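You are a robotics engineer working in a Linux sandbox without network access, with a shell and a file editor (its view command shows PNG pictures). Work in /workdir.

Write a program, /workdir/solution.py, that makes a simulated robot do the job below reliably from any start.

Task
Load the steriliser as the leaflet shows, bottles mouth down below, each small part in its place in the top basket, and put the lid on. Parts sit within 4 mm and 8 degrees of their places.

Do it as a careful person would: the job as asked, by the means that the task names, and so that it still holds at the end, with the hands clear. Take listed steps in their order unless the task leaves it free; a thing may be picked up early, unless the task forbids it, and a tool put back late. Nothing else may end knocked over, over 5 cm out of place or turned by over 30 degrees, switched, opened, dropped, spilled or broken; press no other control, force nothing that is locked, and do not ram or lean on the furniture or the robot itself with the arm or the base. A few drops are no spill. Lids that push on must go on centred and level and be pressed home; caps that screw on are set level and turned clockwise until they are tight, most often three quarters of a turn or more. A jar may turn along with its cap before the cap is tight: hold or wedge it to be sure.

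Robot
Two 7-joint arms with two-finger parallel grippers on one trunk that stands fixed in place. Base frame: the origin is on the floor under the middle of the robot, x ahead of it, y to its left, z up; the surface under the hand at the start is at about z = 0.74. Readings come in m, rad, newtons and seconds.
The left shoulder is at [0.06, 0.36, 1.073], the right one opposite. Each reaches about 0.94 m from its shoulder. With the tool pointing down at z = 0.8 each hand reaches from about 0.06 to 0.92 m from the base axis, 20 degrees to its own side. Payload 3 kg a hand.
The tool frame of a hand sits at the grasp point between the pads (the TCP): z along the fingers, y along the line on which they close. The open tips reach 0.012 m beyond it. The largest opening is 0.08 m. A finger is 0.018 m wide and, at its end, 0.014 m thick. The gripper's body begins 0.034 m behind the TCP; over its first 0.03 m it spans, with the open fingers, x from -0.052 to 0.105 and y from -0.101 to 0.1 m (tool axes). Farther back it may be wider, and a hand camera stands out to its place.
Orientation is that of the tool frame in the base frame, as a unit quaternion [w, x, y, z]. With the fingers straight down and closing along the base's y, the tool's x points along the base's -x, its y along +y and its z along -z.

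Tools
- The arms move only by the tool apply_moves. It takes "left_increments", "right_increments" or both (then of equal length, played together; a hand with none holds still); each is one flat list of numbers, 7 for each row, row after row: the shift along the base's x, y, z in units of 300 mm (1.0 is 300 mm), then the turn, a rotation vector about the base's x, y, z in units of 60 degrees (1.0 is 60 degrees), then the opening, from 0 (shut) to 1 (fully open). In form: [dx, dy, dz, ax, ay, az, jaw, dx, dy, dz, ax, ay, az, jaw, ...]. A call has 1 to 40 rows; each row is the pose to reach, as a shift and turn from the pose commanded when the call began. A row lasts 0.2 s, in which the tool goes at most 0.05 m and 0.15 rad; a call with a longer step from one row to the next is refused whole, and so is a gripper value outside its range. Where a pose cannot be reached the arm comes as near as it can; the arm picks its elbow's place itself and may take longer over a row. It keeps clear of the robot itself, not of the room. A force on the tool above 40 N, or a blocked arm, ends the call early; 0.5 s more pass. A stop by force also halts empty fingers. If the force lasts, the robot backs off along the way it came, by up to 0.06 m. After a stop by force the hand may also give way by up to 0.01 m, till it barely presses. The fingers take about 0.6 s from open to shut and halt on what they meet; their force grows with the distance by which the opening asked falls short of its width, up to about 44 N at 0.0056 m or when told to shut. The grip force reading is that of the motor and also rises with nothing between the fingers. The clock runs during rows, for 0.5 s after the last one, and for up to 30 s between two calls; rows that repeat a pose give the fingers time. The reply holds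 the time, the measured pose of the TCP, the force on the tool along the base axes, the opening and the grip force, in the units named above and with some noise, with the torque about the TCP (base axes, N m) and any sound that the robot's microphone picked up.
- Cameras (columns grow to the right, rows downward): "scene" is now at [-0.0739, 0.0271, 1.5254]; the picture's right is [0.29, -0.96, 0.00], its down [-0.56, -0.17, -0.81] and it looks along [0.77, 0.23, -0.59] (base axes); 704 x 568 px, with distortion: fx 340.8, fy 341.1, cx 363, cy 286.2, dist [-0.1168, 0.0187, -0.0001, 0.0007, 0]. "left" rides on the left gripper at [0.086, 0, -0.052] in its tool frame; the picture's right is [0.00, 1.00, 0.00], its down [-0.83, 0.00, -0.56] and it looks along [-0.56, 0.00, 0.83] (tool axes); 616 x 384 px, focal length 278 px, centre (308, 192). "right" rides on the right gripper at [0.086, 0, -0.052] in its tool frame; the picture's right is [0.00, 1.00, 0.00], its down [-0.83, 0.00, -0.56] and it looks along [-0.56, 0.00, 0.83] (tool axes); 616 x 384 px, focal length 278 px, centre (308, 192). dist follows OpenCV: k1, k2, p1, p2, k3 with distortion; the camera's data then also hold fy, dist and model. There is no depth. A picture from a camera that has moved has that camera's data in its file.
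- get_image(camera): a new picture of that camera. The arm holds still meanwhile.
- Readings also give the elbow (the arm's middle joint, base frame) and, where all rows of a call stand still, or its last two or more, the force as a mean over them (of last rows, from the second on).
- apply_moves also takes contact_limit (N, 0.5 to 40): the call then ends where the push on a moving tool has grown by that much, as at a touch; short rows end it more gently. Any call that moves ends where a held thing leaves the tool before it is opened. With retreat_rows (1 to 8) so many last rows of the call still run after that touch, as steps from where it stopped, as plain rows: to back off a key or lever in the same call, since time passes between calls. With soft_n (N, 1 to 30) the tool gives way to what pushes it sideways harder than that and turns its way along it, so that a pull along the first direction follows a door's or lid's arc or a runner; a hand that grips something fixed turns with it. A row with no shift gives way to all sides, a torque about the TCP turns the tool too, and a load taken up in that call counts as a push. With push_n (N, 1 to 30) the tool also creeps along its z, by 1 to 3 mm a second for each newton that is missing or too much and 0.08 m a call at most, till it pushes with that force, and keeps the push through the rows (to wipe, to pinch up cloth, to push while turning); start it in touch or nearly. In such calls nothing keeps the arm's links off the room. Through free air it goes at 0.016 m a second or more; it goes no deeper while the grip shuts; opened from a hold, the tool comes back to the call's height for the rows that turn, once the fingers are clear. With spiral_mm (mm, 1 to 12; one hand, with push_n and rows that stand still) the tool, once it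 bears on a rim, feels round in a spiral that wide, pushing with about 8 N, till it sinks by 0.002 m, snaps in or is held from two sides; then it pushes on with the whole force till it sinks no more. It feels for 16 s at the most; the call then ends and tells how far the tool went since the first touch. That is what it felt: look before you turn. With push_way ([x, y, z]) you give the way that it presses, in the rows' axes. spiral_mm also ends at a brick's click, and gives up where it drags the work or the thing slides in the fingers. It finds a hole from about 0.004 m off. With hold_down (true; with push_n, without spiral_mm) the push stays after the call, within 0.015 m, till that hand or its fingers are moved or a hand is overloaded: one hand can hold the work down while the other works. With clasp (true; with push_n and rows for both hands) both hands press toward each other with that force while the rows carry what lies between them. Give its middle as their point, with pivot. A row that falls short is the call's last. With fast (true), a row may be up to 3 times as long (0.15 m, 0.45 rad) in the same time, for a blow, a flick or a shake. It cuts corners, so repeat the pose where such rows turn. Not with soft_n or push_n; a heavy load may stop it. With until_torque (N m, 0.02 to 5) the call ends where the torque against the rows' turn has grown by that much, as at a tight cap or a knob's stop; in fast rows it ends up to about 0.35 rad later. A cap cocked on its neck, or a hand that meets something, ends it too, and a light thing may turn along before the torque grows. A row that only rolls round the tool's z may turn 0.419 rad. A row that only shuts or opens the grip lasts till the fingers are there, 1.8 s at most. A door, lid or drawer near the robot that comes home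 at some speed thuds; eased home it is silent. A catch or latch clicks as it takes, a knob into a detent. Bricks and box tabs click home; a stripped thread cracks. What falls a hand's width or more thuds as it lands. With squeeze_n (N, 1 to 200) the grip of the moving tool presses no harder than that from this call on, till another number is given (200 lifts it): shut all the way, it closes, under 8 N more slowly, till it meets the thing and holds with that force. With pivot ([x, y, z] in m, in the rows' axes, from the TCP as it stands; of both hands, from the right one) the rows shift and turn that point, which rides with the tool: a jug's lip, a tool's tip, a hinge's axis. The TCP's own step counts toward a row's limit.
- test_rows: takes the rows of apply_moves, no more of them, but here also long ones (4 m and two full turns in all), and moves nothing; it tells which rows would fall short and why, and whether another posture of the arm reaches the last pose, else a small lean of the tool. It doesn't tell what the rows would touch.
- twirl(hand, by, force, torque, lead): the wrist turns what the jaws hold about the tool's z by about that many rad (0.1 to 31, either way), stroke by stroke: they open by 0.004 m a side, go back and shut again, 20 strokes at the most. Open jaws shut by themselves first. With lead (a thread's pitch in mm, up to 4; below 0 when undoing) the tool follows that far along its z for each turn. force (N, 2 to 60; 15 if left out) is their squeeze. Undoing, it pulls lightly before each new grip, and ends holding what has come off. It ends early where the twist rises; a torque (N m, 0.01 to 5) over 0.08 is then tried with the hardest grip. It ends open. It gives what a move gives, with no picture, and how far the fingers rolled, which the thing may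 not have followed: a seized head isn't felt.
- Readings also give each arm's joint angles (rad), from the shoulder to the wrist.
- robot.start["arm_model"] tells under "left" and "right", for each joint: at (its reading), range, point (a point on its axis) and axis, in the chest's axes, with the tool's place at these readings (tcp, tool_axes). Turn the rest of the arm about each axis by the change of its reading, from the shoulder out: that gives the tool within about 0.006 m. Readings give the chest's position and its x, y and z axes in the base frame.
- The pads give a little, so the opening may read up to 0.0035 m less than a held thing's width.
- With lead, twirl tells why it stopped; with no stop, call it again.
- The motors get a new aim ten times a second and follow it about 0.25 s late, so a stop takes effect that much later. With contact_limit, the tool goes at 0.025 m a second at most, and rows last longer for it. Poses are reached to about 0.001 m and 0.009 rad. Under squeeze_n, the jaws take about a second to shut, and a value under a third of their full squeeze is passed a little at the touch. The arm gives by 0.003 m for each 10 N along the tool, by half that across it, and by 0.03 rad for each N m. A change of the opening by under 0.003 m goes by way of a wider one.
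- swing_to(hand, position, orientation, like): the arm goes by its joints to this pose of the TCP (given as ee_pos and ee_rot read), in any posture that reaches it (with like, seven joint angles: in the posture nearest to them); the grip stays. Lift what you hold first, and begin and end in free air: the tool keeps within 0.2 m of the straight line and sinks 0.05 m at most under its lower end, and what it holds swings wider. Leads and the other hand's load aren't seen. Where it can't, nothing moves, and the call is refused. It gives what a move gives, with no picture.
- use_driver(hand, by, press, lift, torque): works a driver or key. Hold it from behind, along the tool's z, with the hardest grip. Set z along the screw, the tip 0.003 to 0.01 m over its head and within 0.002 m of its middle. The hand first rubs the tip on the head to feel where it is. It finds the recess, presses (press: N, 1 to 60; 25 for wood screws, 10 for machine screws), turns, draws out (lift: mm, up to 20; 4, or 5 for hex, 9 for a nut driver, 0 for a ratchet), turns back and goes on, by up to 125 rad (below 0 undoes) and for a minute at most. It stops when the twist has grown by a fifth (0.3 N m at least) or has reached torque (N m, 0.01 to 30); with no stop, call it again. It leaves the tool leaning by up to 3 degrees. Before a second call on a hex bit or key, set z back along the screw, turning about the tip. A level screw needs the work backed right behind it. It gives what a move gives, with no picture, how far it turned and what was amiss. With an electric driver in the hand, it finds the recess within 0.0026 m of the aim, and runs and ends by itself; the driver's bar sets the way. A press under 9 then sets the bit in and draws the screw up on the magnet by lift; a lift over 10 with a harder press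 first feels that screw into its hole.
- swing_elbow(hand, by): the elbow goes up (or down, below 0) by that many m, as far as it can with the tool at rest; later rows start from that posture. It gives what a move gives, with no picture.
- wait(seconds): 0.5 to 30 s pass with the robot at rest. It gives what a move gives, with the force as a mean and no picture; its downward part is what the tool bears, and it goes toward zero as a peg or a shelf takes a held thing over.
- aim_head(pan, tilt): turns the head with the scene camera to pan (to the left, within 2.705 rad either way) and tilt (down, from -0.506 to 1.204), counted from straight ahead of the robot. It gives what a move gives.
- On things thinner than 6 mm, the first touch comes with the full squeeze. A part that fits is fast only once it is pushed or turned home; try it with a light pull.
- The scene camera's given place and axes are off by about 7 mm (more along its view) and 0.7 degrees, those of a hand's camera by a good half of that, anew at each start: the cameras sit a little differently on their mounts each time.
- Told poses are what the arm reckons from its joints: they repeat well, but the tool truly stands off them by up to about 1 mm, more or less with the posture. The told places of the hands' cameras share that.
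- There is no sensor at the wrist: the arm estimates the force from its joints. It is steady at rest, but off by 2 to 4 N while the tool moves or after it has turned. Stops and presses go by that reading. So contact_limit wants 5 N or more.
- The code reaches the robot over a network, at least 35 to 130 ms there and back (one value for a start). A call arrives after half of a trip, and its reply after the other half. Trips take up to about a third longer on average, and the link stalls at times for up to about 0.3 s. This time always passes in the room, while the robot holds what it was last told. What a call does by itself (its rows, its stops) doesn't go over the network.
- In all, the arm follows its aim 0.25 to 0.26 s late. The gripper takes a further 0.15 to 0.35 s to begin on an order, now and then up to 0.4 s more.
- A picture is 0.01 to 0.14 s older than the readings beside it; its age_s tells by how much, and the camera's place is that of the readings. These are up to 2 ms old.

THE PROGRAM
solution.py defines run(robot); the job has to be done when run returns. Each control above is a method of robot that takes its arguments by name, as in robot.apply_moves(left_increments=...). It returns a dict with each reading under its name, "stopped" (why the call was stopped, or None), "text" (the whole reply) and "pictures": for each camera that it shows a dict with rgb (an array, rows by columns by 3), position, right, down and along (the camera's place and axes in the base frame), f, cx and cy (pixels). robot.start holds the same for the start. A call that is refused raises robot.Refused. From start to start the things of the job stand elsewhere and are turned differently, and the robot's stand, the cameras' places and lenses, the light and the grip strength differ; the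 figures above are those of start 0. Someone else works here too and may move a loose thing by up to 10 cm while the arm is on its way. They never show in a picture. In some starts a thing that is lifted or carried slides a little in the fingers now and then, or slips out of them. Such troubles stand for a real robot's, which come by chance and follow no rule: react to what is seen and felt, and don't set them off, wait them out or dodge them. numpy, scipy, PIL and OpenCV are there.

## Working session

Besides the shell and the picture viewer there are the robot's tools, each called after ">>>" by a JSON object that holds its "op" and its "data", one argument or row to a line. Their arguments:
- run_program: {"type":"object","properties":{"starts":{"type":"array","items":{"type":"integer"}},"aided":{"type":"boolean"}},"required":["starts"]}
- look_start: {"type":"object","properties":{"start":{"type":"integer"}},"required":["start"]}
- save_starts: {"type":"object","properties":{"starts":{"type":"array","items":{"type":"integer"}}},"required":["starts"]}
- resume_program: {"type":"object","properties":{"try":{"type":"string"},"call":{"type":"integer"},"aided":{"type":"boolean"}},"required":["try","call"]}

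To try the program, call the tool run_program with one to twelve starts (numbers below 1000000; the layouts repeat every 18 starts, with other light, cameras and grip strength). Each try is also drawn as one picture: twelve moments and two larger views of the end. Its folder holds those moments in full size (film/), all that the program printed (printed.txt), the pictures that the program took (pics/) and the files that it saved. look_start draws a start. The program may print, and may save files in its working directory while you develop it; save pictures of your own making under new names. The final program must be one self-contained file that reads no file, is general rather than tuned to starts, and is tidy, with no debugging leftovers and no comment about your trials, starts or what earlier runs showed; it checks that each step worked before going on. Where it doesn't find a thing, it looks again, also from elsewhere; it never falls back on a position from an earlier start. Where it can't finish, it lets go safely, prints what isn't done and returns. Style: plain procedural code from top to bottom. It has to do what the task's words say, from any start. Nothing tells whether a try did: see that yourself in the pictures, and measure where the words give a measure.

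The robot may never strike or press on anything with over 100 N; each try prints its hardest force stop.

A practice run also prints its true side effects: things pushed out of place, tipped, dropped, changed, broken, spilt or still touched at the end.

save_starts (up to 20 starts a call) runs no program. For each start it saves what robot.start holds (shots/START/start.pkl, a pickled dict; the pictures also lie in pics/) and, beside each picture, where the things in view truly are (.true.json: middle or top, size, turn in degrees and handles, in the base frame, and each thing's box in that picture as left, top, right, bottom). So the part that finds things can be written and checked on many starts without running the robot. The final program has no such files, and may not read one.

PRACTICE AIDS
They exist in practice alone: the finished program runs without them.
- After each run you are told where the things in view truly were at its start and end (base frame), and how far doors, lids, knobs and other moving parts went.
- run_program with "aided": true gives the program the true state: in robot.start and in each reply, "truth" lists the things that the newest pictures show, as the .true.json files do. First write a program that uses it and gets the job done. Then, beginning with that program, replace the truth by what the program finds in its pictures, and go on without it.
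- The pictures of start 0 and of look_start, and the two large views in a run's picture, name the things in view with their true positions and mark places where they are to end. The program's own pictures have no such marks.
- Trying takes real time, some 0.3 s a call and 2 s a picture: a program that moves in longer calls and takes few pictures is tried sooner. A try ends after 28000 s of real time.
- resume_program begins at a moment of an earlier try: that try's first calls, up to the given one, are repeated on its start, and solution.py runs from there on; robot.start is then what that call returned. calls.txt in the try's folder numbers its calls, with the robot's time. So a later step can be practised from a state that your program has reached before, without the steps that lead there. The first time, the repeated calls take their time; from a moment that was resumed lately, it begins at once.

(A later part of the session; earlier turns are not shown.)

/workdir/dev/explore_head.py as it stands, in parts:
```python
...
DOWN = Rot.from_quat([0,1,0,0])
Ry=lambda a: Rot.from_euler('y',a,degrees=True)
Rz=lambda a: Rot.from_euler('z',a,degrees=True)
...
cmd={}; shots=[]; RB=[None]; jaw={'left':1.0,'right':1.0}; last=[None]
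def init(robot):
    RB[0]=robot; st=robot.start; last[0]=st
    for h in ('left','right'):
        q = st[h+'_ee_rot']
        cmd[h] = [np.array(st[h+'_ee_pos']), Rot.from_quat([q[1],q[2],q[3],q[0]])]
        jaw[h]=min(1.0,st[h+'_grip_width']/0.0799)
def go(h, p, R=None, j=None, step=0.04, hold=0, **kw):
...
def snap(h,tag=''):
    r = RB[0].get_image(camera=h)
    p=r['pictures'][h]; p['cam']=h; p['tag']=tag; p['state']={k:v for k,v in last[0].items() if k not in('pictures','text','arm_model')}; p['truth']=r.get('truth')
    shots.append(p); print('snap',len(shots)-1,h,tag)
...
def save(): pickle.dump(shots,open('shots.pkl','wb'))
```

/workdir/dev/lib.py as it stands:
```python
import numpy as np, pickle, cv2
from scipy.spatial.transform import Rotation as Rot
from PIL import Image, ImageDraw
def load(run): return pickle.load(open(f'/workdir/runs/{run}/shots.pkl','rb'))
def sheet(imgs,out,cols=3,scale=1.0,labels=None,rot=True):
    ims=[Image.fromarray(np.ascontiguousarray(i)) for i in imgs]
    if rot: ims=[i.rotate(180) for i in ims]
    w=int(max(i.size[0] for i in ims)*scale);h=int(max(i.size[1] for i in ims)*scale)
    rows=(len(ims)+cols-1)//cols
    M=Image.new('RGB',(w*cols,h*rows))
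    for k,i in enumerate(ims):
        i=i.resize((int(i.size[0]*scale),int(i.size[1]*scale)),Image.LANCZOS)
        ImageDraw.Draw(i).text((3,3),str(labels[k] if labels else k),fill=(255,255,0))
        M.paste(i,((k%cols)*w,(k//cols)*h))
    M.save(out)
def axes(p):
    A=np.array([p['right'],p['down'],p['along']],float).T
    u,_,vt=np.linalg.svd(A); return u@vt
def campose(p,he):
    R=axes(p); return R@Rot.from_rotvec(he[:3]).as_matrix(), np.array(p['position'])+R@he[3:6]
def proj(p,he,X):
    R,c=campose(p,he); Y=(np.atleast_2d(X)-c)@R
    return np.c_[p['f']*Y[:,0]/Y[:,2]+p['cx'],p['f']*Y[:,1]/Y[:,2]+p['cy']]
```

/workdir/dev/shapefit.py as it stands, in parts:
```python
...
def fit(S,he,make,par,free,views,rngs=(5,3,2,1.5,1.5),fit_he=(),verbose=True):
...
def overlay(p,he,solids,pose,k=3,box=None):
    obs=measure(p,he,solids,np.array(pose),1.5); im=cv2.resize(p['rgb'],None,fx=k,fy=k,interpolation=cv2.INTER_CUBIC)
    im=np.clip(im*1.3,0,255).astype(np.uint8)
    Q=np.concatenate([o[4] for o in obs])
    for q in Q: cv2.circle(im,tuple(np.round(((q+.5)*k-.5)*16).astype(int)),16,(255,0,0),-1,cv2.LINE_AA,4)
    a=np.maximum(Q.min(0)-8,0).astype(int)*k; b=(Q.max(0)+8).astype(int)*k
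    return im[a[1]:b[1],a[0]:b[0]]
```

View /workdir/pics/a.png

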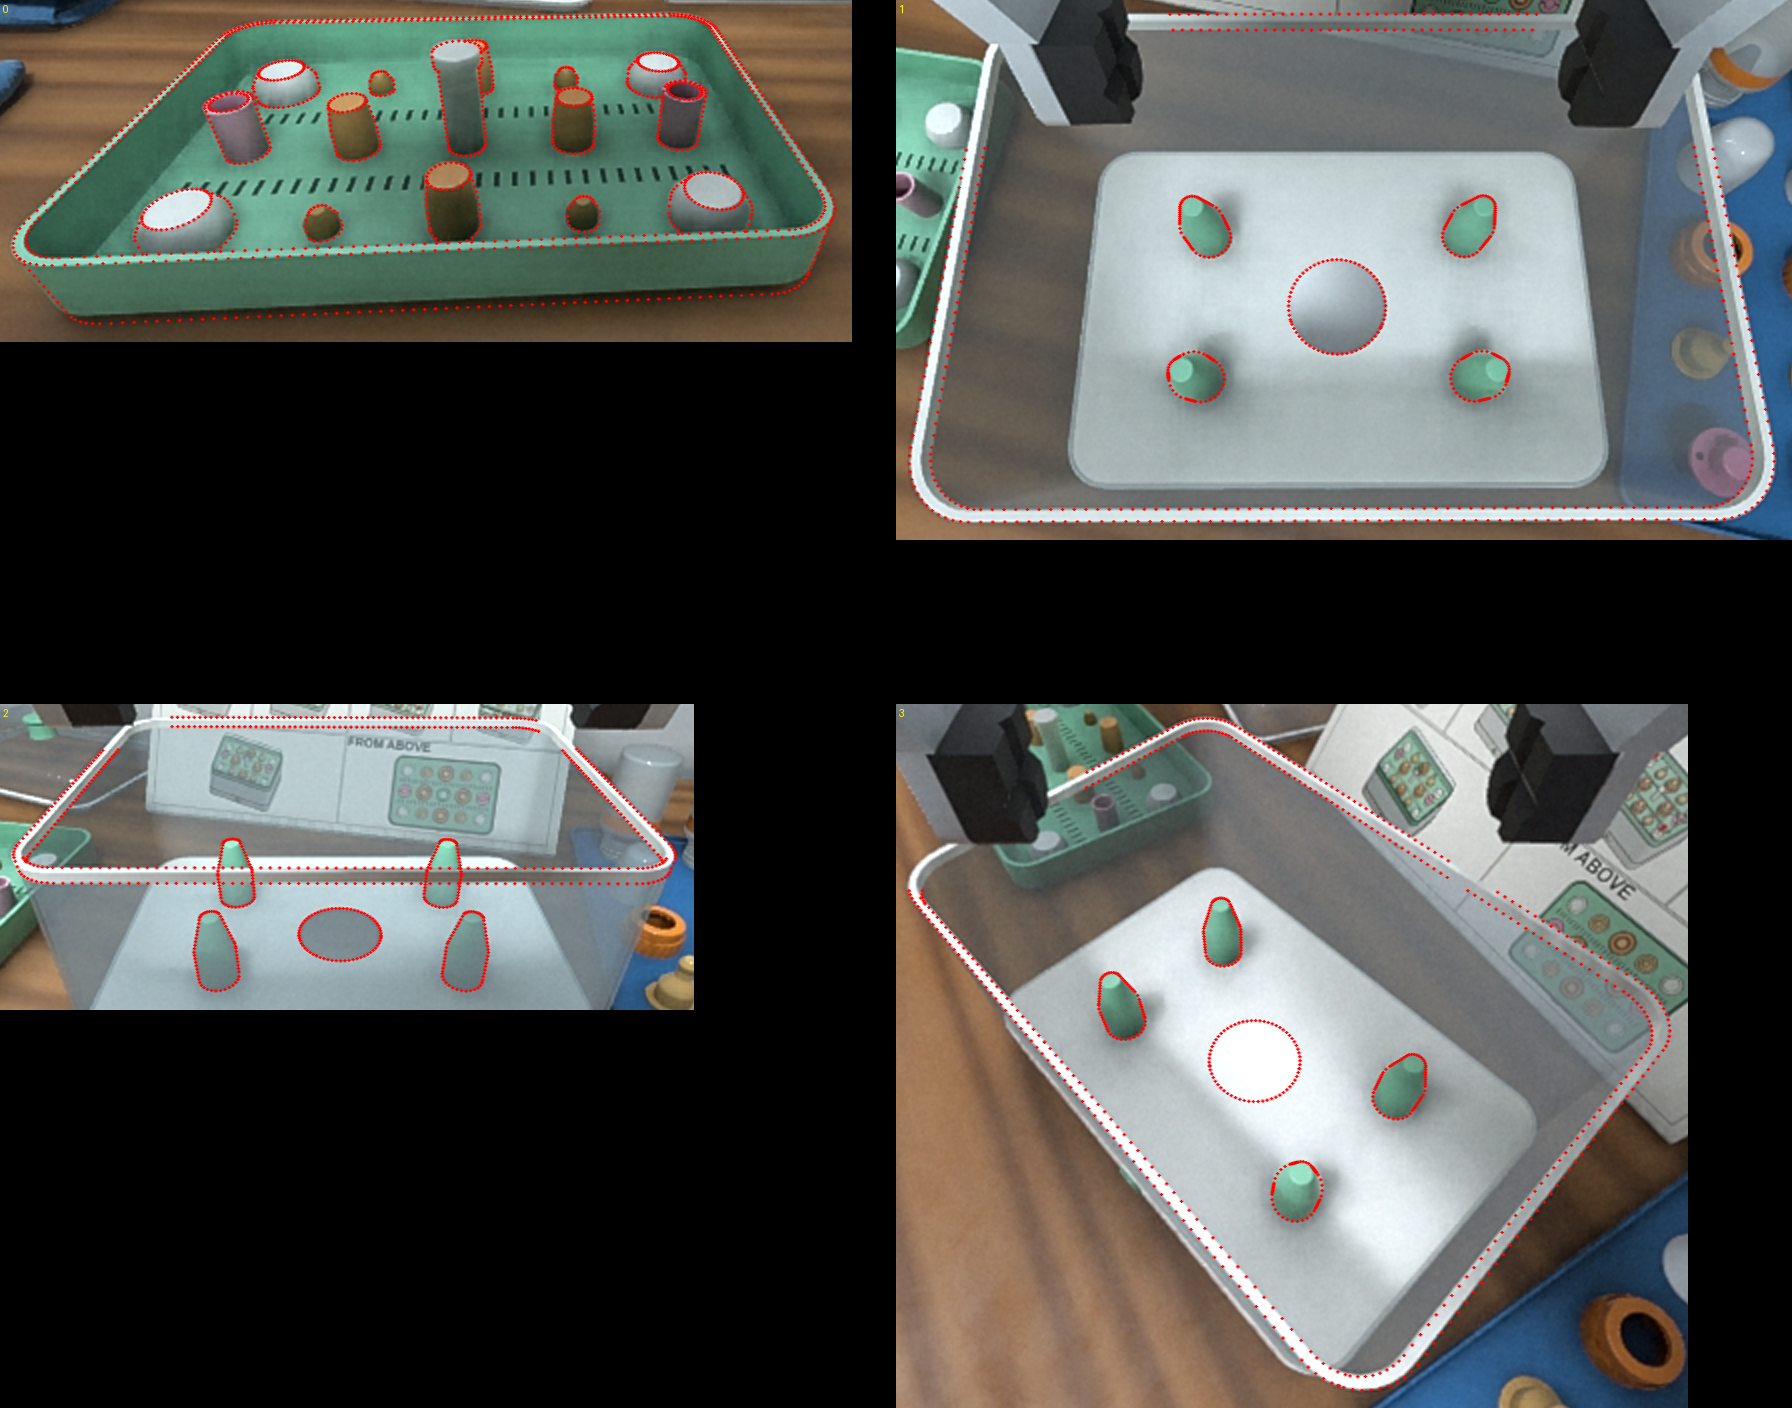

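```bash
cd /workdir/dev; cat > fit3.py <<'EOF'
from shapefit import *
S=load('003_start0'); he=pickle.load(open('he0.pkl','rb'))
def parts(q):
    so=[]
    for i in range(4):
        u=(i-1.5)*q['du']
        so.append(dict(c=(u,q['vr']),prof=[(q['r1']-3,4),(q['r1'],4),(q['r1'],q['rz1']),(q['r2'],q['rz1']+1),(q['r2'],q['rz2']-1),(q['r2']-1,q['rz2']),(q['r3'],q['rz2']),(q['r3'],q['rz2']-2),(q['r1']-3,q['rz2']-2),(q['r1']-3,4)],crease=[6],skip=[0,7,8]))
        so.append(dict(c=(u,q['vh']),prof=[(0,4),(q['h1'],4),(q['h2'],24),(q['h3'],36),(q['h4'],42),(q['h5'],q['hz']-1),(q['h5']-4,q['hz']),(0,q['hz'])]))
        so.append(dict(c=(u,q['vt']),prof=[(0,4),(q['t0'],4),(q['t0'],q['tz0']),(q['t1'],q['tz0']),(q['t2'],13),(q['t3'],18),(q['t4'],23),(q['t5'],27),(q['t6'],32),(q['t7'],37),(q['t8'],q['tz']-1.5),(2,q['tz']),(0,q['tz'])]))
        so.append(dict(c=(u,q['vb']),prof=[(0,4),(q['b0'],4),(q['b0'],q['bz0']),(q['b1'],q['bz1']),(q['b1'],q['bz2']),(q['b1'],q['bz3']),(q['b1'],q['bz4']-3),(q['b1']-3,q['bz4']),(0,q['bz4'])],crease=[4,5]))
        if i<2:
            so.append(dict(c=(u,q['vs']),prof=[(0,q['sz0']),(q['s0'],q['sz0']),(q['s0'],q['sz1']),(q['s1'],q['sz1']),(q['s1'],q['sz2']-1),(q['s1']-1,q['sz2']),(0,q['sz2'])]))
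    return so,(q['x']/1000,q['y']/1000,0.74+q['z']/1000,q['yaw'])
pp=dict(x=700,y=-220,z=0,yaw=-90,du=72,vr=0,vh=64,vt=-64,vb=128,vs=-128,r1=21,rz1=15,r2=19.5,rz2=24,r3=11.5,h1=21,h2=20,h3=18.5,h4=16,h5=12,hz=47,t0=15,tz0=6,t1=11,t2=11,t3=10,t4=7.5,t5=5,t6=4,t7=5,t8=4,tz=42,b0=15,bz0=18,b1=24,bz1=28,bz2=30,bz3=39,bz4=104,s0=18,sz0=28,sz1=31,s1=9,sz2=43)
V=list(range(19,28))
pp,he=fit(S,he,parts,pp,['x','y','yaw','s0','sz0','sz1','s1','sz2','bz2','bz3'],V,rngs=(5,3,2),fit_he=['right'])
pp,he=fit(S,he,parts,pp,[k for k in pp if k not in('z','vr')],V,rngs=(2.5,2,1.5,1.2),fit_he=['right'])
so,pose=parts(pp); ims=[overlay(S[v],he['right'],so,pose,2) for v in (25,26,27)]
def lid(q):
    a,b,R=q['a']-q['R'],q['b']-q['R'],q['R']
    so=[dict(c=(0,0),core=(a,b),prof=[(R-q['t'],q['h0']),(R,q['h0']),(R,q['h1']),(R-q['t'],q['h1']),(R-q['t'],q['h0'])])]
    so.append(dict(c=(0,0),prof=[(0,q['F']),(q['r0'],q['F']),(q['r1'],q['z1']),(q['r2'],q['z2']),(q['r2'],q['z3']),(0,q['z3'])],crease=[1]))
    return so,(q['x']/1000,q['y']/1000,0.74+q['z']/1000,q['yaw'])
def tri(obs):
    A=[];b=[]
    for v,uv in obs:
        R,c=campose(S[v],he['left']); d=R@[(uv[0]-308)/277.5,(uv[1]-192)/277.5,1]; d/=np.linalg.norm(d); M=np.eye(3)-np.outer(d,d); A.append(M); b.append(M@c)
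    return np.linalg.lstsq(np.vstack(A),np.concatenate(b),rcond=None)[0]
obs=[]
for v in (10,11,12):
    im=S[v]['rgb'].astype(int); g=(im[...,1]>im[...,0]*1.3).astype(np.uint8); n,l,st,ce=cv2.connectedComponentsWithStats(g)
    k=[i for i in range(1,n) if 300<st[i,4]<1500 and ce[i,0]>330 and ce[i,1]>200]; obs.append((v,ce[k[0]]))
K=tri(obs); print(K)
pl=dict(x=K[0]*1000,y=K[1]*1000,z=0,yaw=-99,a=140,b=95,R=22,t=3,h0=3,h1=7,F=(K[2]-.74)*1000-11,r0=13,r1=11,z1=(K[2]-.74)*1000+4,r2=15,z2=(K[2]-.74)*1000+7,z3=(K[2]-.74)*1000+10)
pl,_=fit(S,he,lid,pl,['x','y','yaw'],[9,10,11,12],rngs=(8,6,4))
pl,_=fit(S,he,lid,pl,[k for k in pl if k not in('z','a','b','t')],[9,10,11,12,4,1,6],rngs=(3,2,1.5))
so,pose=lid(pl); ims+=[overlay(S[v],he['left'],so,pose,3) for v in (10,)]
sheet(ims,'/workdir/pics/a.png',2,0.9)
EOF
python3 fit3.py
```

```text
n 14415 med 0.42 {'x': 699.81, 'y': -220.17, 'yaw': -89.86, 's0': 17.86, 'sz0': 33.85, 'sz1': 33.68, 's1': 7.46, 'sz2': 46.85, 'bz2': 33.25, 'bz3': 37.98}
right [-0.06  0.28 -0.06] [ 3.23 -1.08  2.97]
n 12895 med 0.24 {'x': 699.79, 'y': -220.16, 'yaw': -89.84, 'du': 72.02, 'vh': 64.17, 'vt': -64.04, 'vb': 128.08, 'vs': -128.1, 'r1': 20.89, 'rz1': 15.44, 'r2': 18.55, 'rz2': 24.2, 'r3': 11.68, 'h1': 20.65, 'h2': 20.02, 'h3': 17.73, 'h4': 15.6, 'h5': 12.63, 'hz': 46.19, 't0': 15.71, 'tz0': 6.77, 't1': 11.4, 't2': 11.66, 't3': 11.21, 't4': 8.06, 't5': 5.42, 't6': 5.12, 't7': 5.71, 't8': 4.1, 'tz': 42.22, 'b0': 16.67, 'bz0': 16.89, 'b1': 24.07, 'bz1': 33.87, 'bz2': 33.38, 'bz3': 37.92, 'bz4': 103.85, 's0': 17.86, 'sz0': 33.85, 'sz1': 33.7, 's1': 7.45, 'sz2': 46.87}
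right [-0.    0.28 -0.07] [ 3.25 -0.83  2.95]
[0.90504546 0.54572991 0.79169726]
n 1921 med 1.30 {'x': 906.47, 'y': 543.91, 'yaw': -100.44}
n 2082 med 0.35 {'x': 905.08, 'y': 544.86, 'yaw': -100.39, 'R': 21.98, 'h0': 4.69, 'h1': 9.65, 'F': 39.47, 'r0': 15.69, 'r1': 14.25, 'z1': 58.34, 'r2': 16.1, 'z2': 58.43, 'z3': 63.03}
```

View /workdir/pics/a.png

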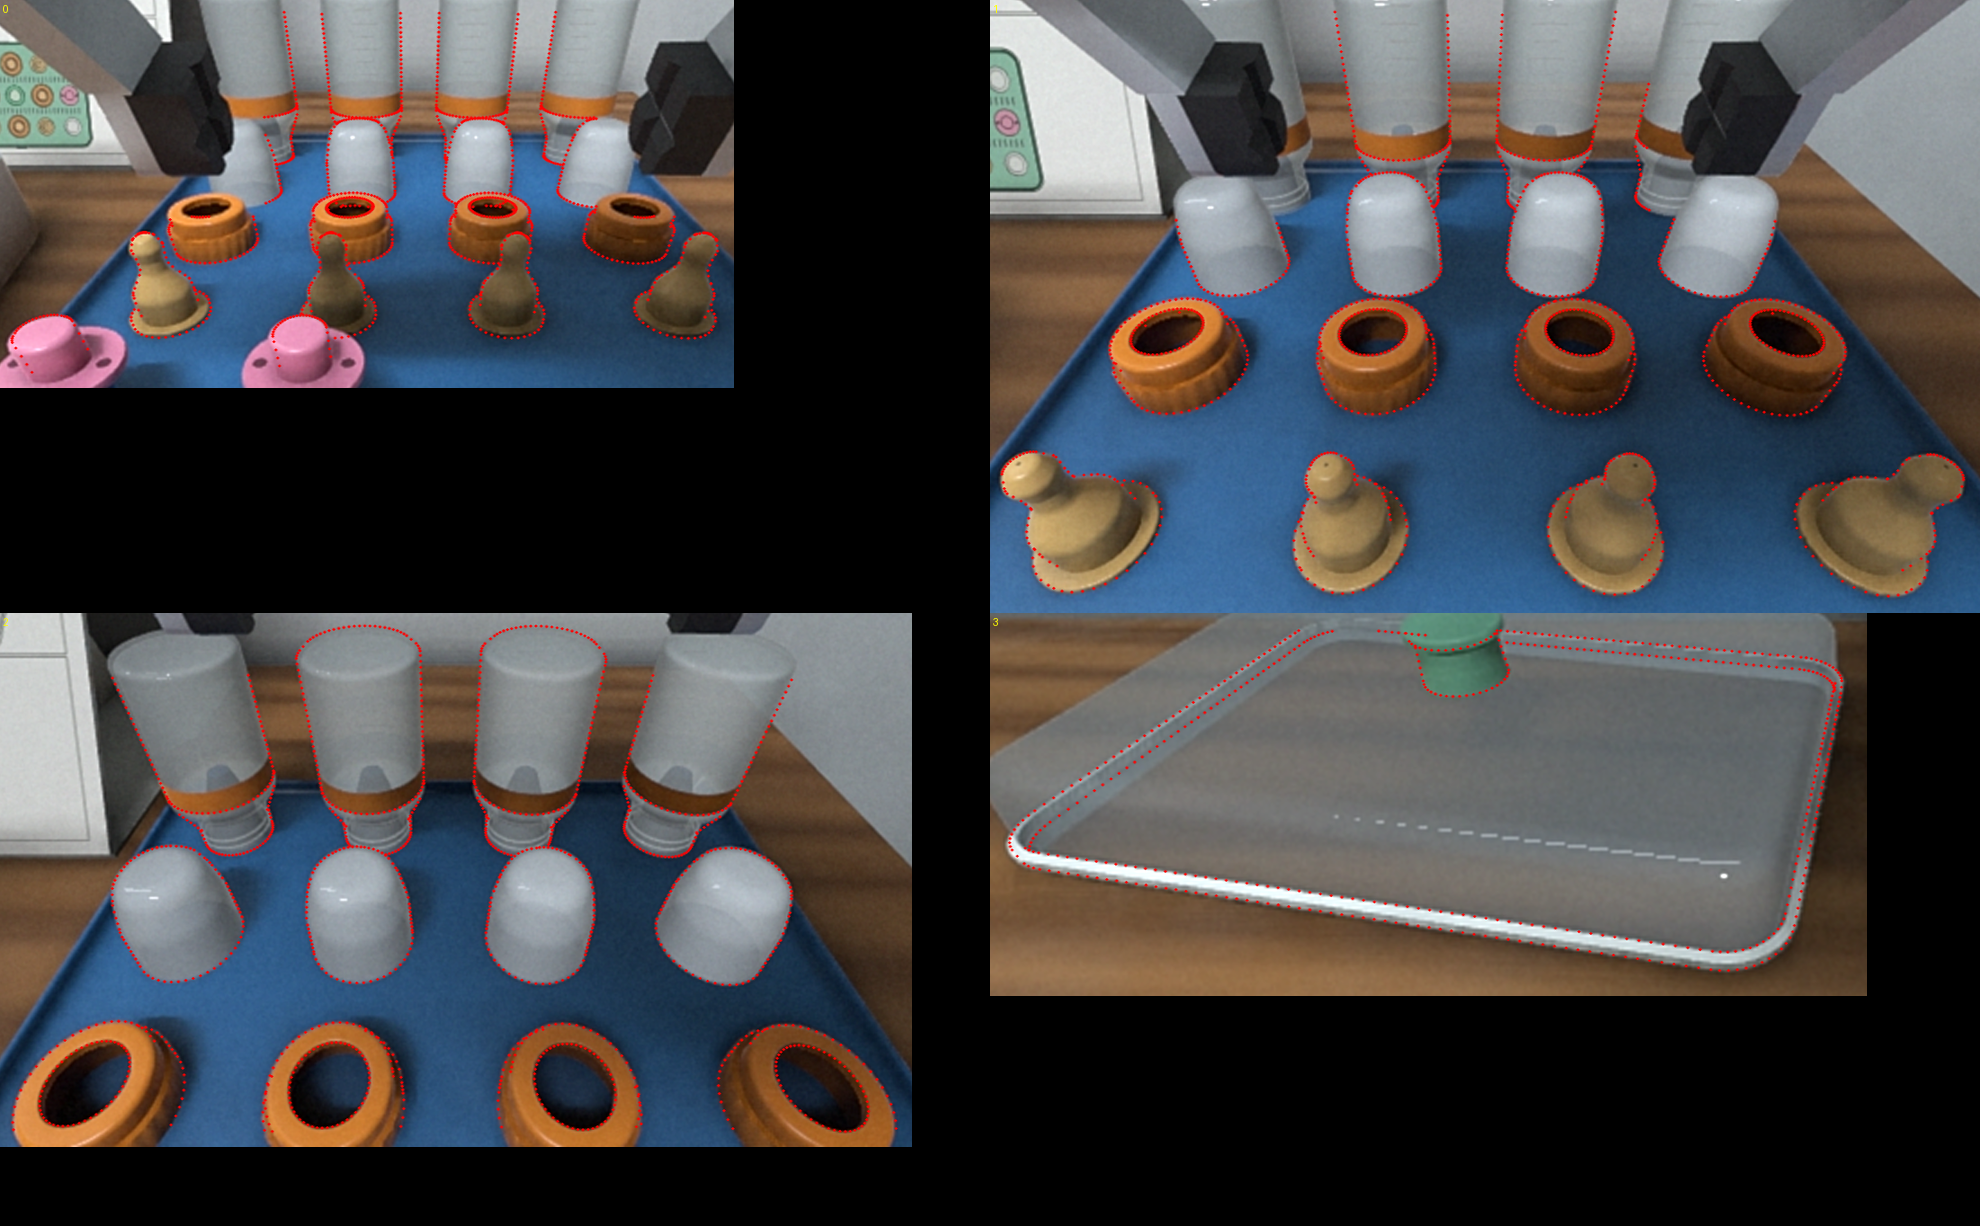

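```bash
cd /workdir; cat > dev/layouts.py <<'EOF'
import sys,json; sys.path.insert(0,'/workdir/dev')
from lib import *
for s in range(18):
    st=pickle.load(open(f'/workdir/shots/{s}/start.pkl','rb'))
    T={}
    for c in ['scene','left','right']:
        for t in json.load(open(f'/workdir/shots/{s}/pics/000_{c}.true.json'))['things']: T[(t['name'],tuple(t['centre']))]=t
    base=[t for t in T.values() if 'base' in t['name']][0]; bot=[t['centre'] for t in T.values() if 'bottle' in t['name']]
    R=Rot.from_euler('z',base['yaw'],degrees=True); c=np.array(base['centre'])
    d=lambda u,v: np.linalg.norm((c+R.apply([u,v,0]))[:2]-[0.06,-0.36])
    dl=lambda u,v: np.linalg.norm((c+R.apply([u,v,0]))[:2]-[0.06,0.36])
    out=[]
    for cam in ('scene','left'):
        p=st['pictures'][cam]; im=p['rgb'].astype(int); g=((im[...,1]>im[...,0]*1.2)&(im[...,1]>im[...,2]*1.05)&(im[...,1]>60)).astype(np.uint8)
        n,l,sts,ce=cv2.connectedComponentsWithStats(g)
        for i in range(1,n):
            if sts[i,4]<40: continue
            K=np.array([[p['f'],0,p['cx']],[0,p.get('fy',p['f']),p['cy']],[0,0,1]])
            uv=cv2.undistortPoints(ce[i].reshape(1,1,2),K,p.get('dist',np.zeros(5))).ravel(); r=axes(p)@[*uv,1]; X=p['position']+r*(0.795-p['position'][2])/r[2]
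            if 0.78<X[0]<1.0 and X[1]>bot[0][1]+0.55 and sts[i,4]<600: out.append((cam[0],np.round(X[:2],3).tolist(),round(float(np.linalg.norm(X[:2]-[0.06,0.36])),3)))
    print(s,'bottle pick %.3f'%max(np.linalg.norm(np.array(b[:2])-[0.06,-0.36]) for b in bot),'place bottle %.3f hood %.3f %.3f soother %.3f teat %.3f ring %.3f'%(d(-.072,.04),d(-.104,.056),d(-.104,-.056),d(-.104,0),d(-.052,.056),max(d(-.052,0),d(0,.056))),'Lcentre %.3f'%dl(0,0),out)
EOF
python3 dev/layouts.py
cat dev/explore_head.py > solution.py; cat >> solution.py <<'EOF'
def look(h,cam,target,up=(0,0,1),tag=''):
    a=np.array(target,float)-cam; a/=np.linalg.norm(a)
    r=-np.cross(a,up); r/=np.linalg.norm(r); d=np.cross(a,r)
    C=np.array([[0,1,0],[-0.829,0,-0.559],[-0.559,0,0.829]]).T
    R=Rot.from_matrix(np.array([r,d,a]).T@C.T)
    go(h,np.array(cam)-R.apply([0.086,0,-0.052]),R,hold=1); snap(h,tag)
def grip(h,j,**kw):
    go(h,cmd[h][0],j=j,hold=2,**kw)
def run(robot):
    init(robot)
    go('left',[0.42,0.3,1.05],DOWN)
    go('right',[0.572,-0.112,0.9],DOWN,j=0.5); snap('right','hover')
    go('right',[0.572,-0.112,0.80],DOWN); snap('right','near')
    go('right',[0.572,-0.112,0.787],DOWN)
    grip('right',0,squeeze_n=15); snap('right','held')
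    go('right',[0.572,-0.112,0.90],DOWN); snap('right','held')
    go('right',[0.42,-0.12,0.93],DOWN); snap('right','held')
    go('left',[0.42,0.2,0.95],Rz(-90)*Ry(-20)*DOWN)
    look('left',[0.42,0.17,0.92],[0.42,-0.12,0.95],tag='side')
    go('right',[0.42,-0.12,0.93],Rz(90)*DOWN); snap('left','back')
    go('right',[0.42,-0.04,0.93],Rz(0)*DOWN); snap('left','side2')
    go('right',[0.42,-0.04,0.93],Rz(-90)*DOWN); snap('left','front')
    go('right',[0.42,-0.12,0.93],Rz(0)*DOWN)
    go('right',[0.572,-0.112,0.90],DOWN)
    go('right',[0.572,-0.112,0.82],DOWN); snap('right','over')
    go('right',[0.572,-0.112,0.785],DOWN,contact_limit=6)
    grip('right',0.5); snap('right','released')
    go('right',[0.572,-0.112,0.90],DOWN,j=0.6)
    go('right',[0.42,-0.02,0.93],Rz(90)*DOWN); snap('left','fingers')
    go('right',[0.42,-0.02,0.93],Rz(45)*DOWN); snap('left','fingers')
    go('right',[0.42,-0.02,0.93],Rz(0)*DOWN); snap('left','fingers')
    go('right',[0.42,-0.25,1.0],Rz(0)*DOWN,j=1)
    go('left',[0.5,0.3,1.0],DOWN)
    go('left',[0.616,0.49,0.9],Rz(4)*DOWN,j=0.6); snap('left','hover')
    go('left',[0.616,0.49,0.783]); grip('left',0,squeeze_n=40); snap('left','basket held')
    go('left',[0.616,0.49,0.98]); snap('left','basket held')
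    go('left',[0.42,0.3,0.98])
    go('right',[0.4,-0.1,0.95],Rz(90)*Ry(-20)*DOWN)
    look('right',[0.40,-0.03,0.89],[0.42,0.2,0.94],tag='under')
    look('right',[0.40,0.0,0.935],[0.42,0.2,0.935],tag='under')
    go('left',[0.616,0.49,0.98])
    go('left',[0.616,0.49,0.80]); go('left',[0.616,0.49,0.78],contact_limit=6); grip('left',0.6)
    go('left',[0.616,0.49,0.95],DOWN)
    go('left',[0.7,0.45,1.1],Ry(-45)*DOWN); snap('left','sill')
    go('left',[0.75,0.2,0.98],Ry(-50)*DOWN); snap('left','sill')
    save()
EOF
```

```text
0 bottle pick 0.807 place bottle 0.789 hood 0.820 0.727 soother 0.773 teat 0.793 ring 0.769 Lcentre 0.601 []
1 bottle pick 0.824 place bottle 0.836 hood 0.868 0.782 soother 0.824 teat 0.838 ring 0.810 Lcentre 0.692 [('s', [0.877, 0.512], 0.831), ('l', [0.887, 0.511], 0.841)]
2 bottle pick 0.822 place bottle 0.868 hood 0.903 0.845 soother 0.873 teat 0.861 ring 0.829 Lcentre 0.664 [('s', [0.915, 0.496], 0.866)]
3 bottle pick 0.782 place bottle 0.754 hood 0.785 0.698 soother 0.741 teat 0.756 ring 0.729 Lcentre 0.647 [('s', [0.903, 0.426], 0.845), ('l', [0.887, 0.442], 0.831)]
4 bottle pick 0.782 place bottle 0.769 hood 0.804 0.740 soother 0.771 teat 0.764 ring 0.729 Lcentre 0.668 [('s', [0.909, 0.496], 0.86), ('l', [0.87, 0.473], 0.818)]
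5 bottle pick 0.822 place bottle 0.822 hood 0.856 0.785 soother 0.819 teat 0.819 ring 0.783 Lcentre 0.665 [('s', [0.938, 0.511], 0.891)]
6 bottle pick 0.828 place bottle 0.819 hood 0.850 0.762 soother 0.805 teat 0.821 ring 0.794 Lcentre 0.655 [('s', [0.899, 0.491], 0.849), ('l', [0.895, 0.5], 0.847)]
7 bottle pick 0.785 place bottle 0.777 hood 0.812 0.753 soother 0.781 teat 0.770 ring 0.737 Lcentre 0.627 [('s', [0.877, 0.464], 0.824), ('l', [0.88, 0.464], 0.827)]
8 bottle pick 0.782 place bottle 0.781 hood 0.816 0.762 soother 0.788 teat 0.773 ring 0.743 Lcentre 0.647 [('s', [0.897, 0.476], 0.845), ('l', [0.883, 0.483], 0.832)]
9 bottle pick 0.782 place bottle 0.806 hood 0.837 0.749 soother 0.792 teat 0.808 ring 0.781 Lcentre 0.632 [('s', [0.907, 0.45], 0.852), ('l', [0.878, 0.458], 0.824)]
10 bottle pick 0.827 place bottle 0.830 hood 0.864 0.796 soother 0.829 teat 0.826 ring 0.789 Lcentre 0.650 [('s', [0.922, 0.527], 0.878), ('l', [0.923, 0.512], 0.876)]
11 bottle pick 0.822 place bottle 0.854 hood 0.890 0.833 soother 0.860 teat 0.847 ring 0.815 Lcentre 0.648 [('s', [0.948, 0.524], 0.903), ('l', [0.929, 0.518], 0.884)]
12 bottle pick 0.782 place bottle 0.805 hood 0.836 0.749 soother 0.792 teat 0.807 ring 0.779 Lcentre 0.634 [('s', [0.913, 0.472], 0.86), ('l', [0.91, 0.483], 0.859)]
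13 bottle pick 0.828 place bottle 0.831 hood 0.867 0.817 soother 0.841 teat 0.822 ring 0.794 Lcentre 0.646 [('l', [0.933, 0.519], 0.887)]
14 bottle pick 0.782 place bottle 0.757 hood 0.783 0.682 soother 0.732 teat 0.765 ring 0.749 Lcentre 0.664 [('s', [0.927, 0.448], 0.871), ('l', [0.899, 0.451], 0.843)]
15 bottle pick 0.786 place bottle 0.688 hood 0.715 0.614 soother 0.664 teat 0.696 ring 0.680 Lcentre 0.708 [('s', [0.892, 0.364], 0.832)]
16 bottle pick 0.782 place bottle 0.742 hood 0.773 0.683 soother 0.727 teat 0.745 ring 0.720 Lcentre 0.651 [('s', [0.897, 0.473], 0.844), ('l', [0.873, 0.485], 0.823)]
17 bottle pick 0.816 place bottle 0.801 hood 0.831 0.735 soother 0.782 teat 0.807 ring 0.786 Lcentre 0.707 [('s', [0.928, 0.436], 0.871), ('l', [0.94, 0.439], 0.884)]
```

>>> {"op": "run_program", "data": {
  "starts": [0]
}}

```text
start 0: the program ran to its end; ended at 83 s after 59 calls; force stops 3, the hardest at 40 N; side effects: none; picture: runs/004_start0/film.png
truly, at the start (base frame, m): steriliser base middle [0.606, 0.108, 0.818], turned -77.0 degrees; washed bottle middle [0.828, -0.112, 0.794], turned -90.0 degrees; washed hood middle [0.764, -0.112, 0.765], turned -90.0 degrees; washed ring middle [0.7, -0.112, 0.754], turned -90.0 degrees; latex teat middle [0.636, -0.112, 0.763], turned -90.0 degrees; washed bottle middle [0.828, -0.184, 0.794], turned -90.0 degrees; washed hood middle [0.764, -0.184, 0.765], turned -90.0 degrees; washed ring middle [0.7, -0.184, 0.754], turned -90.0 degrees; latex teat middle [0.636, -0.184, 0.763], turned -90.0 degrees; washed bottle middle [0.828, -0.256, 0.794], turned -90.0 degrees; washed hood middle [0.764, -0.256, 0.765], turned -90.0 degrees; washed ring middle [0.7, -0.256, 0.754],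 turned -90.0 degrees; latex teat middle [0.636, -0.256, 0.763], turned -90.0 degrees; washed bottle middle [0.828, -0.328, 0.794], turned -90.0 degrees; washed hood middle [0.764, -0.328, 0.765], turned -90.0 degrees; washed ring middle [0.7, -0.328, 0.754], turned -90.0 degrees
truly, at the end (base frame, m): steriliser base middle [0.606, 0.108, 0.818], turned -77.0 degrees; washed bottle middle [0.828, -0.112, 0.794], turned -90.0 degrees; washed bottle middle [0.828, -0.184, 0.794], turned -90.0 degrees; washed bottle middle [0.828, -0.256, 0.794], turned -90.0 degrees; washed bottle middle [0.828, -0.328, 0.794], turned -90.0 degrees; washed hood middle [0.764, -0.328, 0.765], turned -90.0 degrees; washed ring middle [0.7, -0.328, 0.754], turned -90.0 degrees; dummy middle [0.572, -0.112, 0.766], turned -90.0 degrees; top basket middle [0.616, 0.489, 0.767], turned -86.0 degrees; steriliser lid middle [0.903, 0.546, 0.771], turned -100.0 degrees; steriliser leaflet middle [0.907, 0.157, 0.873], turned -90.0 degrees
stops so far: 3, the hardest at 40 N']
snap 13 left fingers
r t50.4 [ 0.42 -0.25  1.  ] err [-0.4  0.6 -0.1] rot 0.4 F [0.8, 1.8, -1.0] w 0.0799 0.0 None ['stops so far: 3, the hardest at 40 N']
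l t54.2 [0.5 0.3 1. ] err [-0.3 -0.2  0.7] rot 0.5 F [0.2, 0.0, -1.1] w 0.0799 0.1 None ['stops so far: 3, the hardest at 40 N']
l t56.2 [0.616 0.49  0.9  ] err [ 0.6 -0.7  0.8] rot 0.2 F [-0.3, 0.8, -0.3] w 0.0481 0.0 None ['stops so far: 3, the hardest at 40 N']
snap 14 left hover
l t57.6 [0.616 0.49  0.783] err [ 0.9 -0.3  0.6] rot 0.1 F [-0.1, 1.3, 1.1] w 0.0481 0.0 None ['stops so far: 3, the hardest at 40 N']
l t59.4 [0.616 0.49  0.783] err [ 0.4 -0.5 -0.4] rot 0.1 F [0.8, 0.5, 0.6] w 0.0178 44.0 None ['stops so far: 3, the hardest at 40 N']
snap 15 left basket held
l t61.1 [0.616 0.49  0.98 ] err [ 0.1 -0.4 -0.4] rot 0.2 F [1.2, 1.1, -2.3] w 0.0178 43.7 None ['stops so far: 3, the hardest at 40 N']
snap 16 left basket held
l t63.2 [0.42 0.3  0.98] err [-0.3 -0.7  0.1] rot 0.2 F [0.4, 1.1, -2.9] w 0.0178 44.1 None ['stops so far: 3, the hardest at 40 N']
r t66.6 [ 0.4  -0.1   0.95] err [-0.7  0.1  0. ] rot 0.5 F [-1.2, -0.2, 2.0] w 0.0799 0.2 None ['stops so far: 3, the hardest at 40 N']
r t69.0 [0.4069 0.0499 0.9506] err [-0.2  0.4 -0.4] rot 0.5 F [-0.5, 1.1, 1.3] w 0.0799 0.0 None ['stops so far: 3, the hardest at 40 N']
snap 17 right under
r t70.3 [0.4091 0.0907 0.9772] err [-0.4  0.5 -0. ] rot 0.4 F [0.9, 1.3, 0.3] w 0.0799 0.1 None ['stops so far: 3, the hardest at 40 N']
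snap 18 right under
l t72.6 [0.616 0.49  0.98 ] err [ 0.4 -0.2 -0.4] rot 0.2 F [-0.5, 0.5, -2.5] w 0.0178 43.9 None ['stops so far: 3, the hardest at 40 N']
l t74.2 [0.616 0.49  0.8  ] err [ 0.4 -0.2  0.9] rot 0.2 F [0.1, 0.7, -2.2] w 0.0178 44.1 None ['stops so far: 3, the hardest at 40 N']
l t75.6 [0.616 0.49  0.78 ] err [ 0.9 -1.   0.6] rot 0.1 F [0.5, 0.1, 1.4] w 0.0178 44.0 None ['stops so far: 3, the hardest at 40 N']
l t77.2 [0.616 0.49  0.78 ] err [ 0.8 -0.7 -0.4] rot 0.1 F [-0.2, -0.1, 1.5] w 0.0478 0.0 None ['stops so far: 3, the hardest at 40 N']
l t78.8 [0.616 0.49  0.95 ] err [ 0.6 -0.6 -0.3] rot 0.2 F [0.5, 0.1, -0.5] w 0.0478 0.2 None ['stops so far: 3, the hardest at 40 N']
l t80.8 [0.7  0.45 1.1 ] err [ 0.5 -0.3 -0.2] rot 0.1 F [-2.0, 3.4, -3.0] w 0.0478 0.0 None ['stops so far: 3, the hardest at 40 N']
snap 19 left sill
l t83.1 [0.75 0.2  0.98] err [ 0.8 -0.8  0.8] rot 0.3 F [-0.8, 3.6, -2.8] w 0.0478 0.0 None ['stops so far: 3, the hardest at 40 N']
snap 20 left sill
```

```bash
cd /workdir; head -45 runs/004_start0/printed.txt | cut -c1-260 | sed "s/'stops so far.*//"; python3 -c "
import sys; sys.path.insert(0,'dev')
from lib import *
S=load('004_start0')
sheet([s['rgb'] for s in S],'pics/a.png',4,0.8,[f'{i} {s[\"tag\"]}' for i,s in enumerate(S)])
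T={}
for s in S:
  for t in s['truth'] or []: T[t['name']]=t
print(T)
"
```

```text
l t1.2 [0.42 0.3  1.05] err [ 0.3 -0.3  0.1] rot 0.3 F [0.7, 0.7, -0.8] w 0.0799 0.0 None []
r t2.8 [ 0.572 -0.112  0.9  ] err [-0.6 -0.5  0.2] rot 0.2 F [0.8, -0.5, 1.0] w 0.04 0.0 None []
snap 0 right hover
r t4.0 [ 0.572 -0.112  0.8  ] err [ 0.2 -0.6 61.3] rot 0.4 F [1.5, 0.3, 1.3] w 0.04 0.1 stopped in row 3 (right hand): the force on the tool passed its limit at 40 N (the readings are from after the stop); the commanded pose is now the measured one ['stops so 
snap 1 right near
r t5.1 [ 0.572 -0.112  0.787] err [ 2.2  0.7 73.4] rot 1.3 F [0.9, -0.4, 1.8] w 0.04 0.0 stopped in row 2 (right hand): the force on the tool passed its limit at 40 N (the readings are from after the stop); the commanded pose is now the measured one ['stops so
r t8.9 [ 0.5742 -0.1113  0.8604] err [-0.2  0.   0.1] rot 0.1 F [1.0, -0.1, 0.1] w 0.0 25.2 None [
snap 2 right held
r t9.9 [ 0.572 -0.112  0.9  ] err [0. 0. 0.] rot 0.4 F [0.2, 0.8, 0.0] w 0.0 25.2 None [
snap 3 right held
r t11.5 [ 0.42 -0.12  0.93] err [ 0.  -0.6 -0.8] rot 0.3 F [1.5, -0.1, 1.0] w 0.0 25.3 None [
snap 4 right held
l t15.0 [0.42 0.2  0.95] err [ 0.2 -0.2 -0.1] rot 0.1 F [2.3, 4.9, -2.3] w 0.0799 0.1 None [
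l t17.2 [0.42   0.0836 0.9714] err [ 0.4 -0.1  0.4] rot 0.2 F [0.3, 6.8, -4.5] w 0.0799 0.1 None [
snap 5 left side
r t20.7 [ 0.42 -0.12  0.93] err [ 0.2 -0.3 -0.5] rot 0.4 F [-0.1, 0.4, 2.5] w 0.0 25.3 None [
snap 6 left back
r t24.2 [ 0.42 -0.04  0.93] err [ 0.1  0.1 -0.3] rot 0.4 F [1.4, -0.6, 0.2] w 0.0 25.5 None [
snap 7 left side2
r t30.3 [ 0.42 -0.04  0.93] err [-0.5  0.  -0.5] rot 0.5 F [0.0, -0.2, -1.0] w 0.0 25.6 None [
snap 8 left front
r t33.9 [ 0.42 -0.12  0.93] err [-0.3 -0.2 -0.1] rot 0.3 F [0.9, -0.6, -0.4] w 0.0 24.9 None [
r t35.3 [ 0.572 -0.112  0.9  ] err [-0.5 -0.1 -0.7] rot 0.3 F [-0.6, 0.3, 0.9] w 0.0 25.6 None [
r t36.5 [ 0.572 -0.112  0.82 ] err [ 0.6 -0.5 41.8] rot 0.3 F [0.3, -0.7, 1.4] w 0.0 0.2 stopped in row 3 (right hand): the force on the tool passed its limit at 40 N (the readings are from after the stop); the commanded pose is now the measured one ['stops so
snap 9 right over
r t37.6 [ 0.572 -0.112  0.785] err [ 0.7 -0.1 76.6] rot 0.3 F [0.2, 0.1, 0.0] w 0.0 0.1 stopped in row 1 (right hand): the force on the tool changed by as much as was asked; the commanded pose now lies on the row's line, as far along as the tool got ['stops so
r t39.2 [ 0.5727 -0.1121  0.8616] err [0.  0.  0.1] rot 0.0 F [0.3, 0.4, 0.0] w 0.04 0.1 None [
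snap 10 right released
r t40.6 [ 0.572 -0.112  0.9  ] err [-0.6 -0.3 -0.3] rot 0.5 F [-0.2, 0.9, -1.0] w 0.0481 0.1 None [
r t44.0 [ 0.42 -0.02  0.93] err [-0.1  0.4 -0.2] rot 0.5 F [1.0, 0.6, 0.9] w 0.0481 0.1 None [
snap 11 left fingers
r t46.2 [ 0.42 -0.02  0.93] err [-0.1  0.3 -0.1] rot 0.5 F [0.1, 0.4, 1.3] w 0.0481 0.0 None [
snap 12 left fingers
r t48.3 [ 0.42 -0.02  0.93] err [ 0.   0.5 -0.6] rot 0.6 F [0.0, 1.1, -0.1] w 0.0481 0.0 None [
snap 13 left fingers
r t50.4 [ 0.42 -0.25  1.  ] err [-0.4  0.6 -0.1] rot 0.4 F [0.8, 1.8, -1.0] w 0.0799 0.0 None [
l t54.2 [0.5 0.3 1. ] err [-0.3 -0.2  0.7] rot 0.5 F [0.2, 0.0, -1.1] w 0.0799 0.1 None [
l t56.2 [0.616 0.49  0.9  ] err [ 0.6 -0.7  0.8] rot 0.2 F [-0.3, 0.8, -0.3] w 0.0481 0.0 None [
snap 14 left hover
l t57.6 [0.616 0.49  0.783] err [ 0.9 -0.3  0.6] rot 0.1 F [-0.1, 1.3, 1.1] w 0.0481 0.0 None [
l t59.4 [0.616 0.49  0.783] err [ 0.4 -0.5 -0.4] rot 0.1 F [0.8, 0.5, 0.6] w 0.0178 44.0 None [
snap 15 left basket held
l t61.1 [0.616 0.49  0.98 ] err [ 0.1 -0.4 -0.4] rot 0.2 F [1.2, 1.1, -2.3] w 0.0178 43.7 None [
snap 16 left basket held
l t63.2 [0.42 0.3  0.98] err [-0.3 -0.7  0.1] rot 0.2 F [0.4, 1.1, -2.9] w 0.0178 44.1 None [
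{}
```

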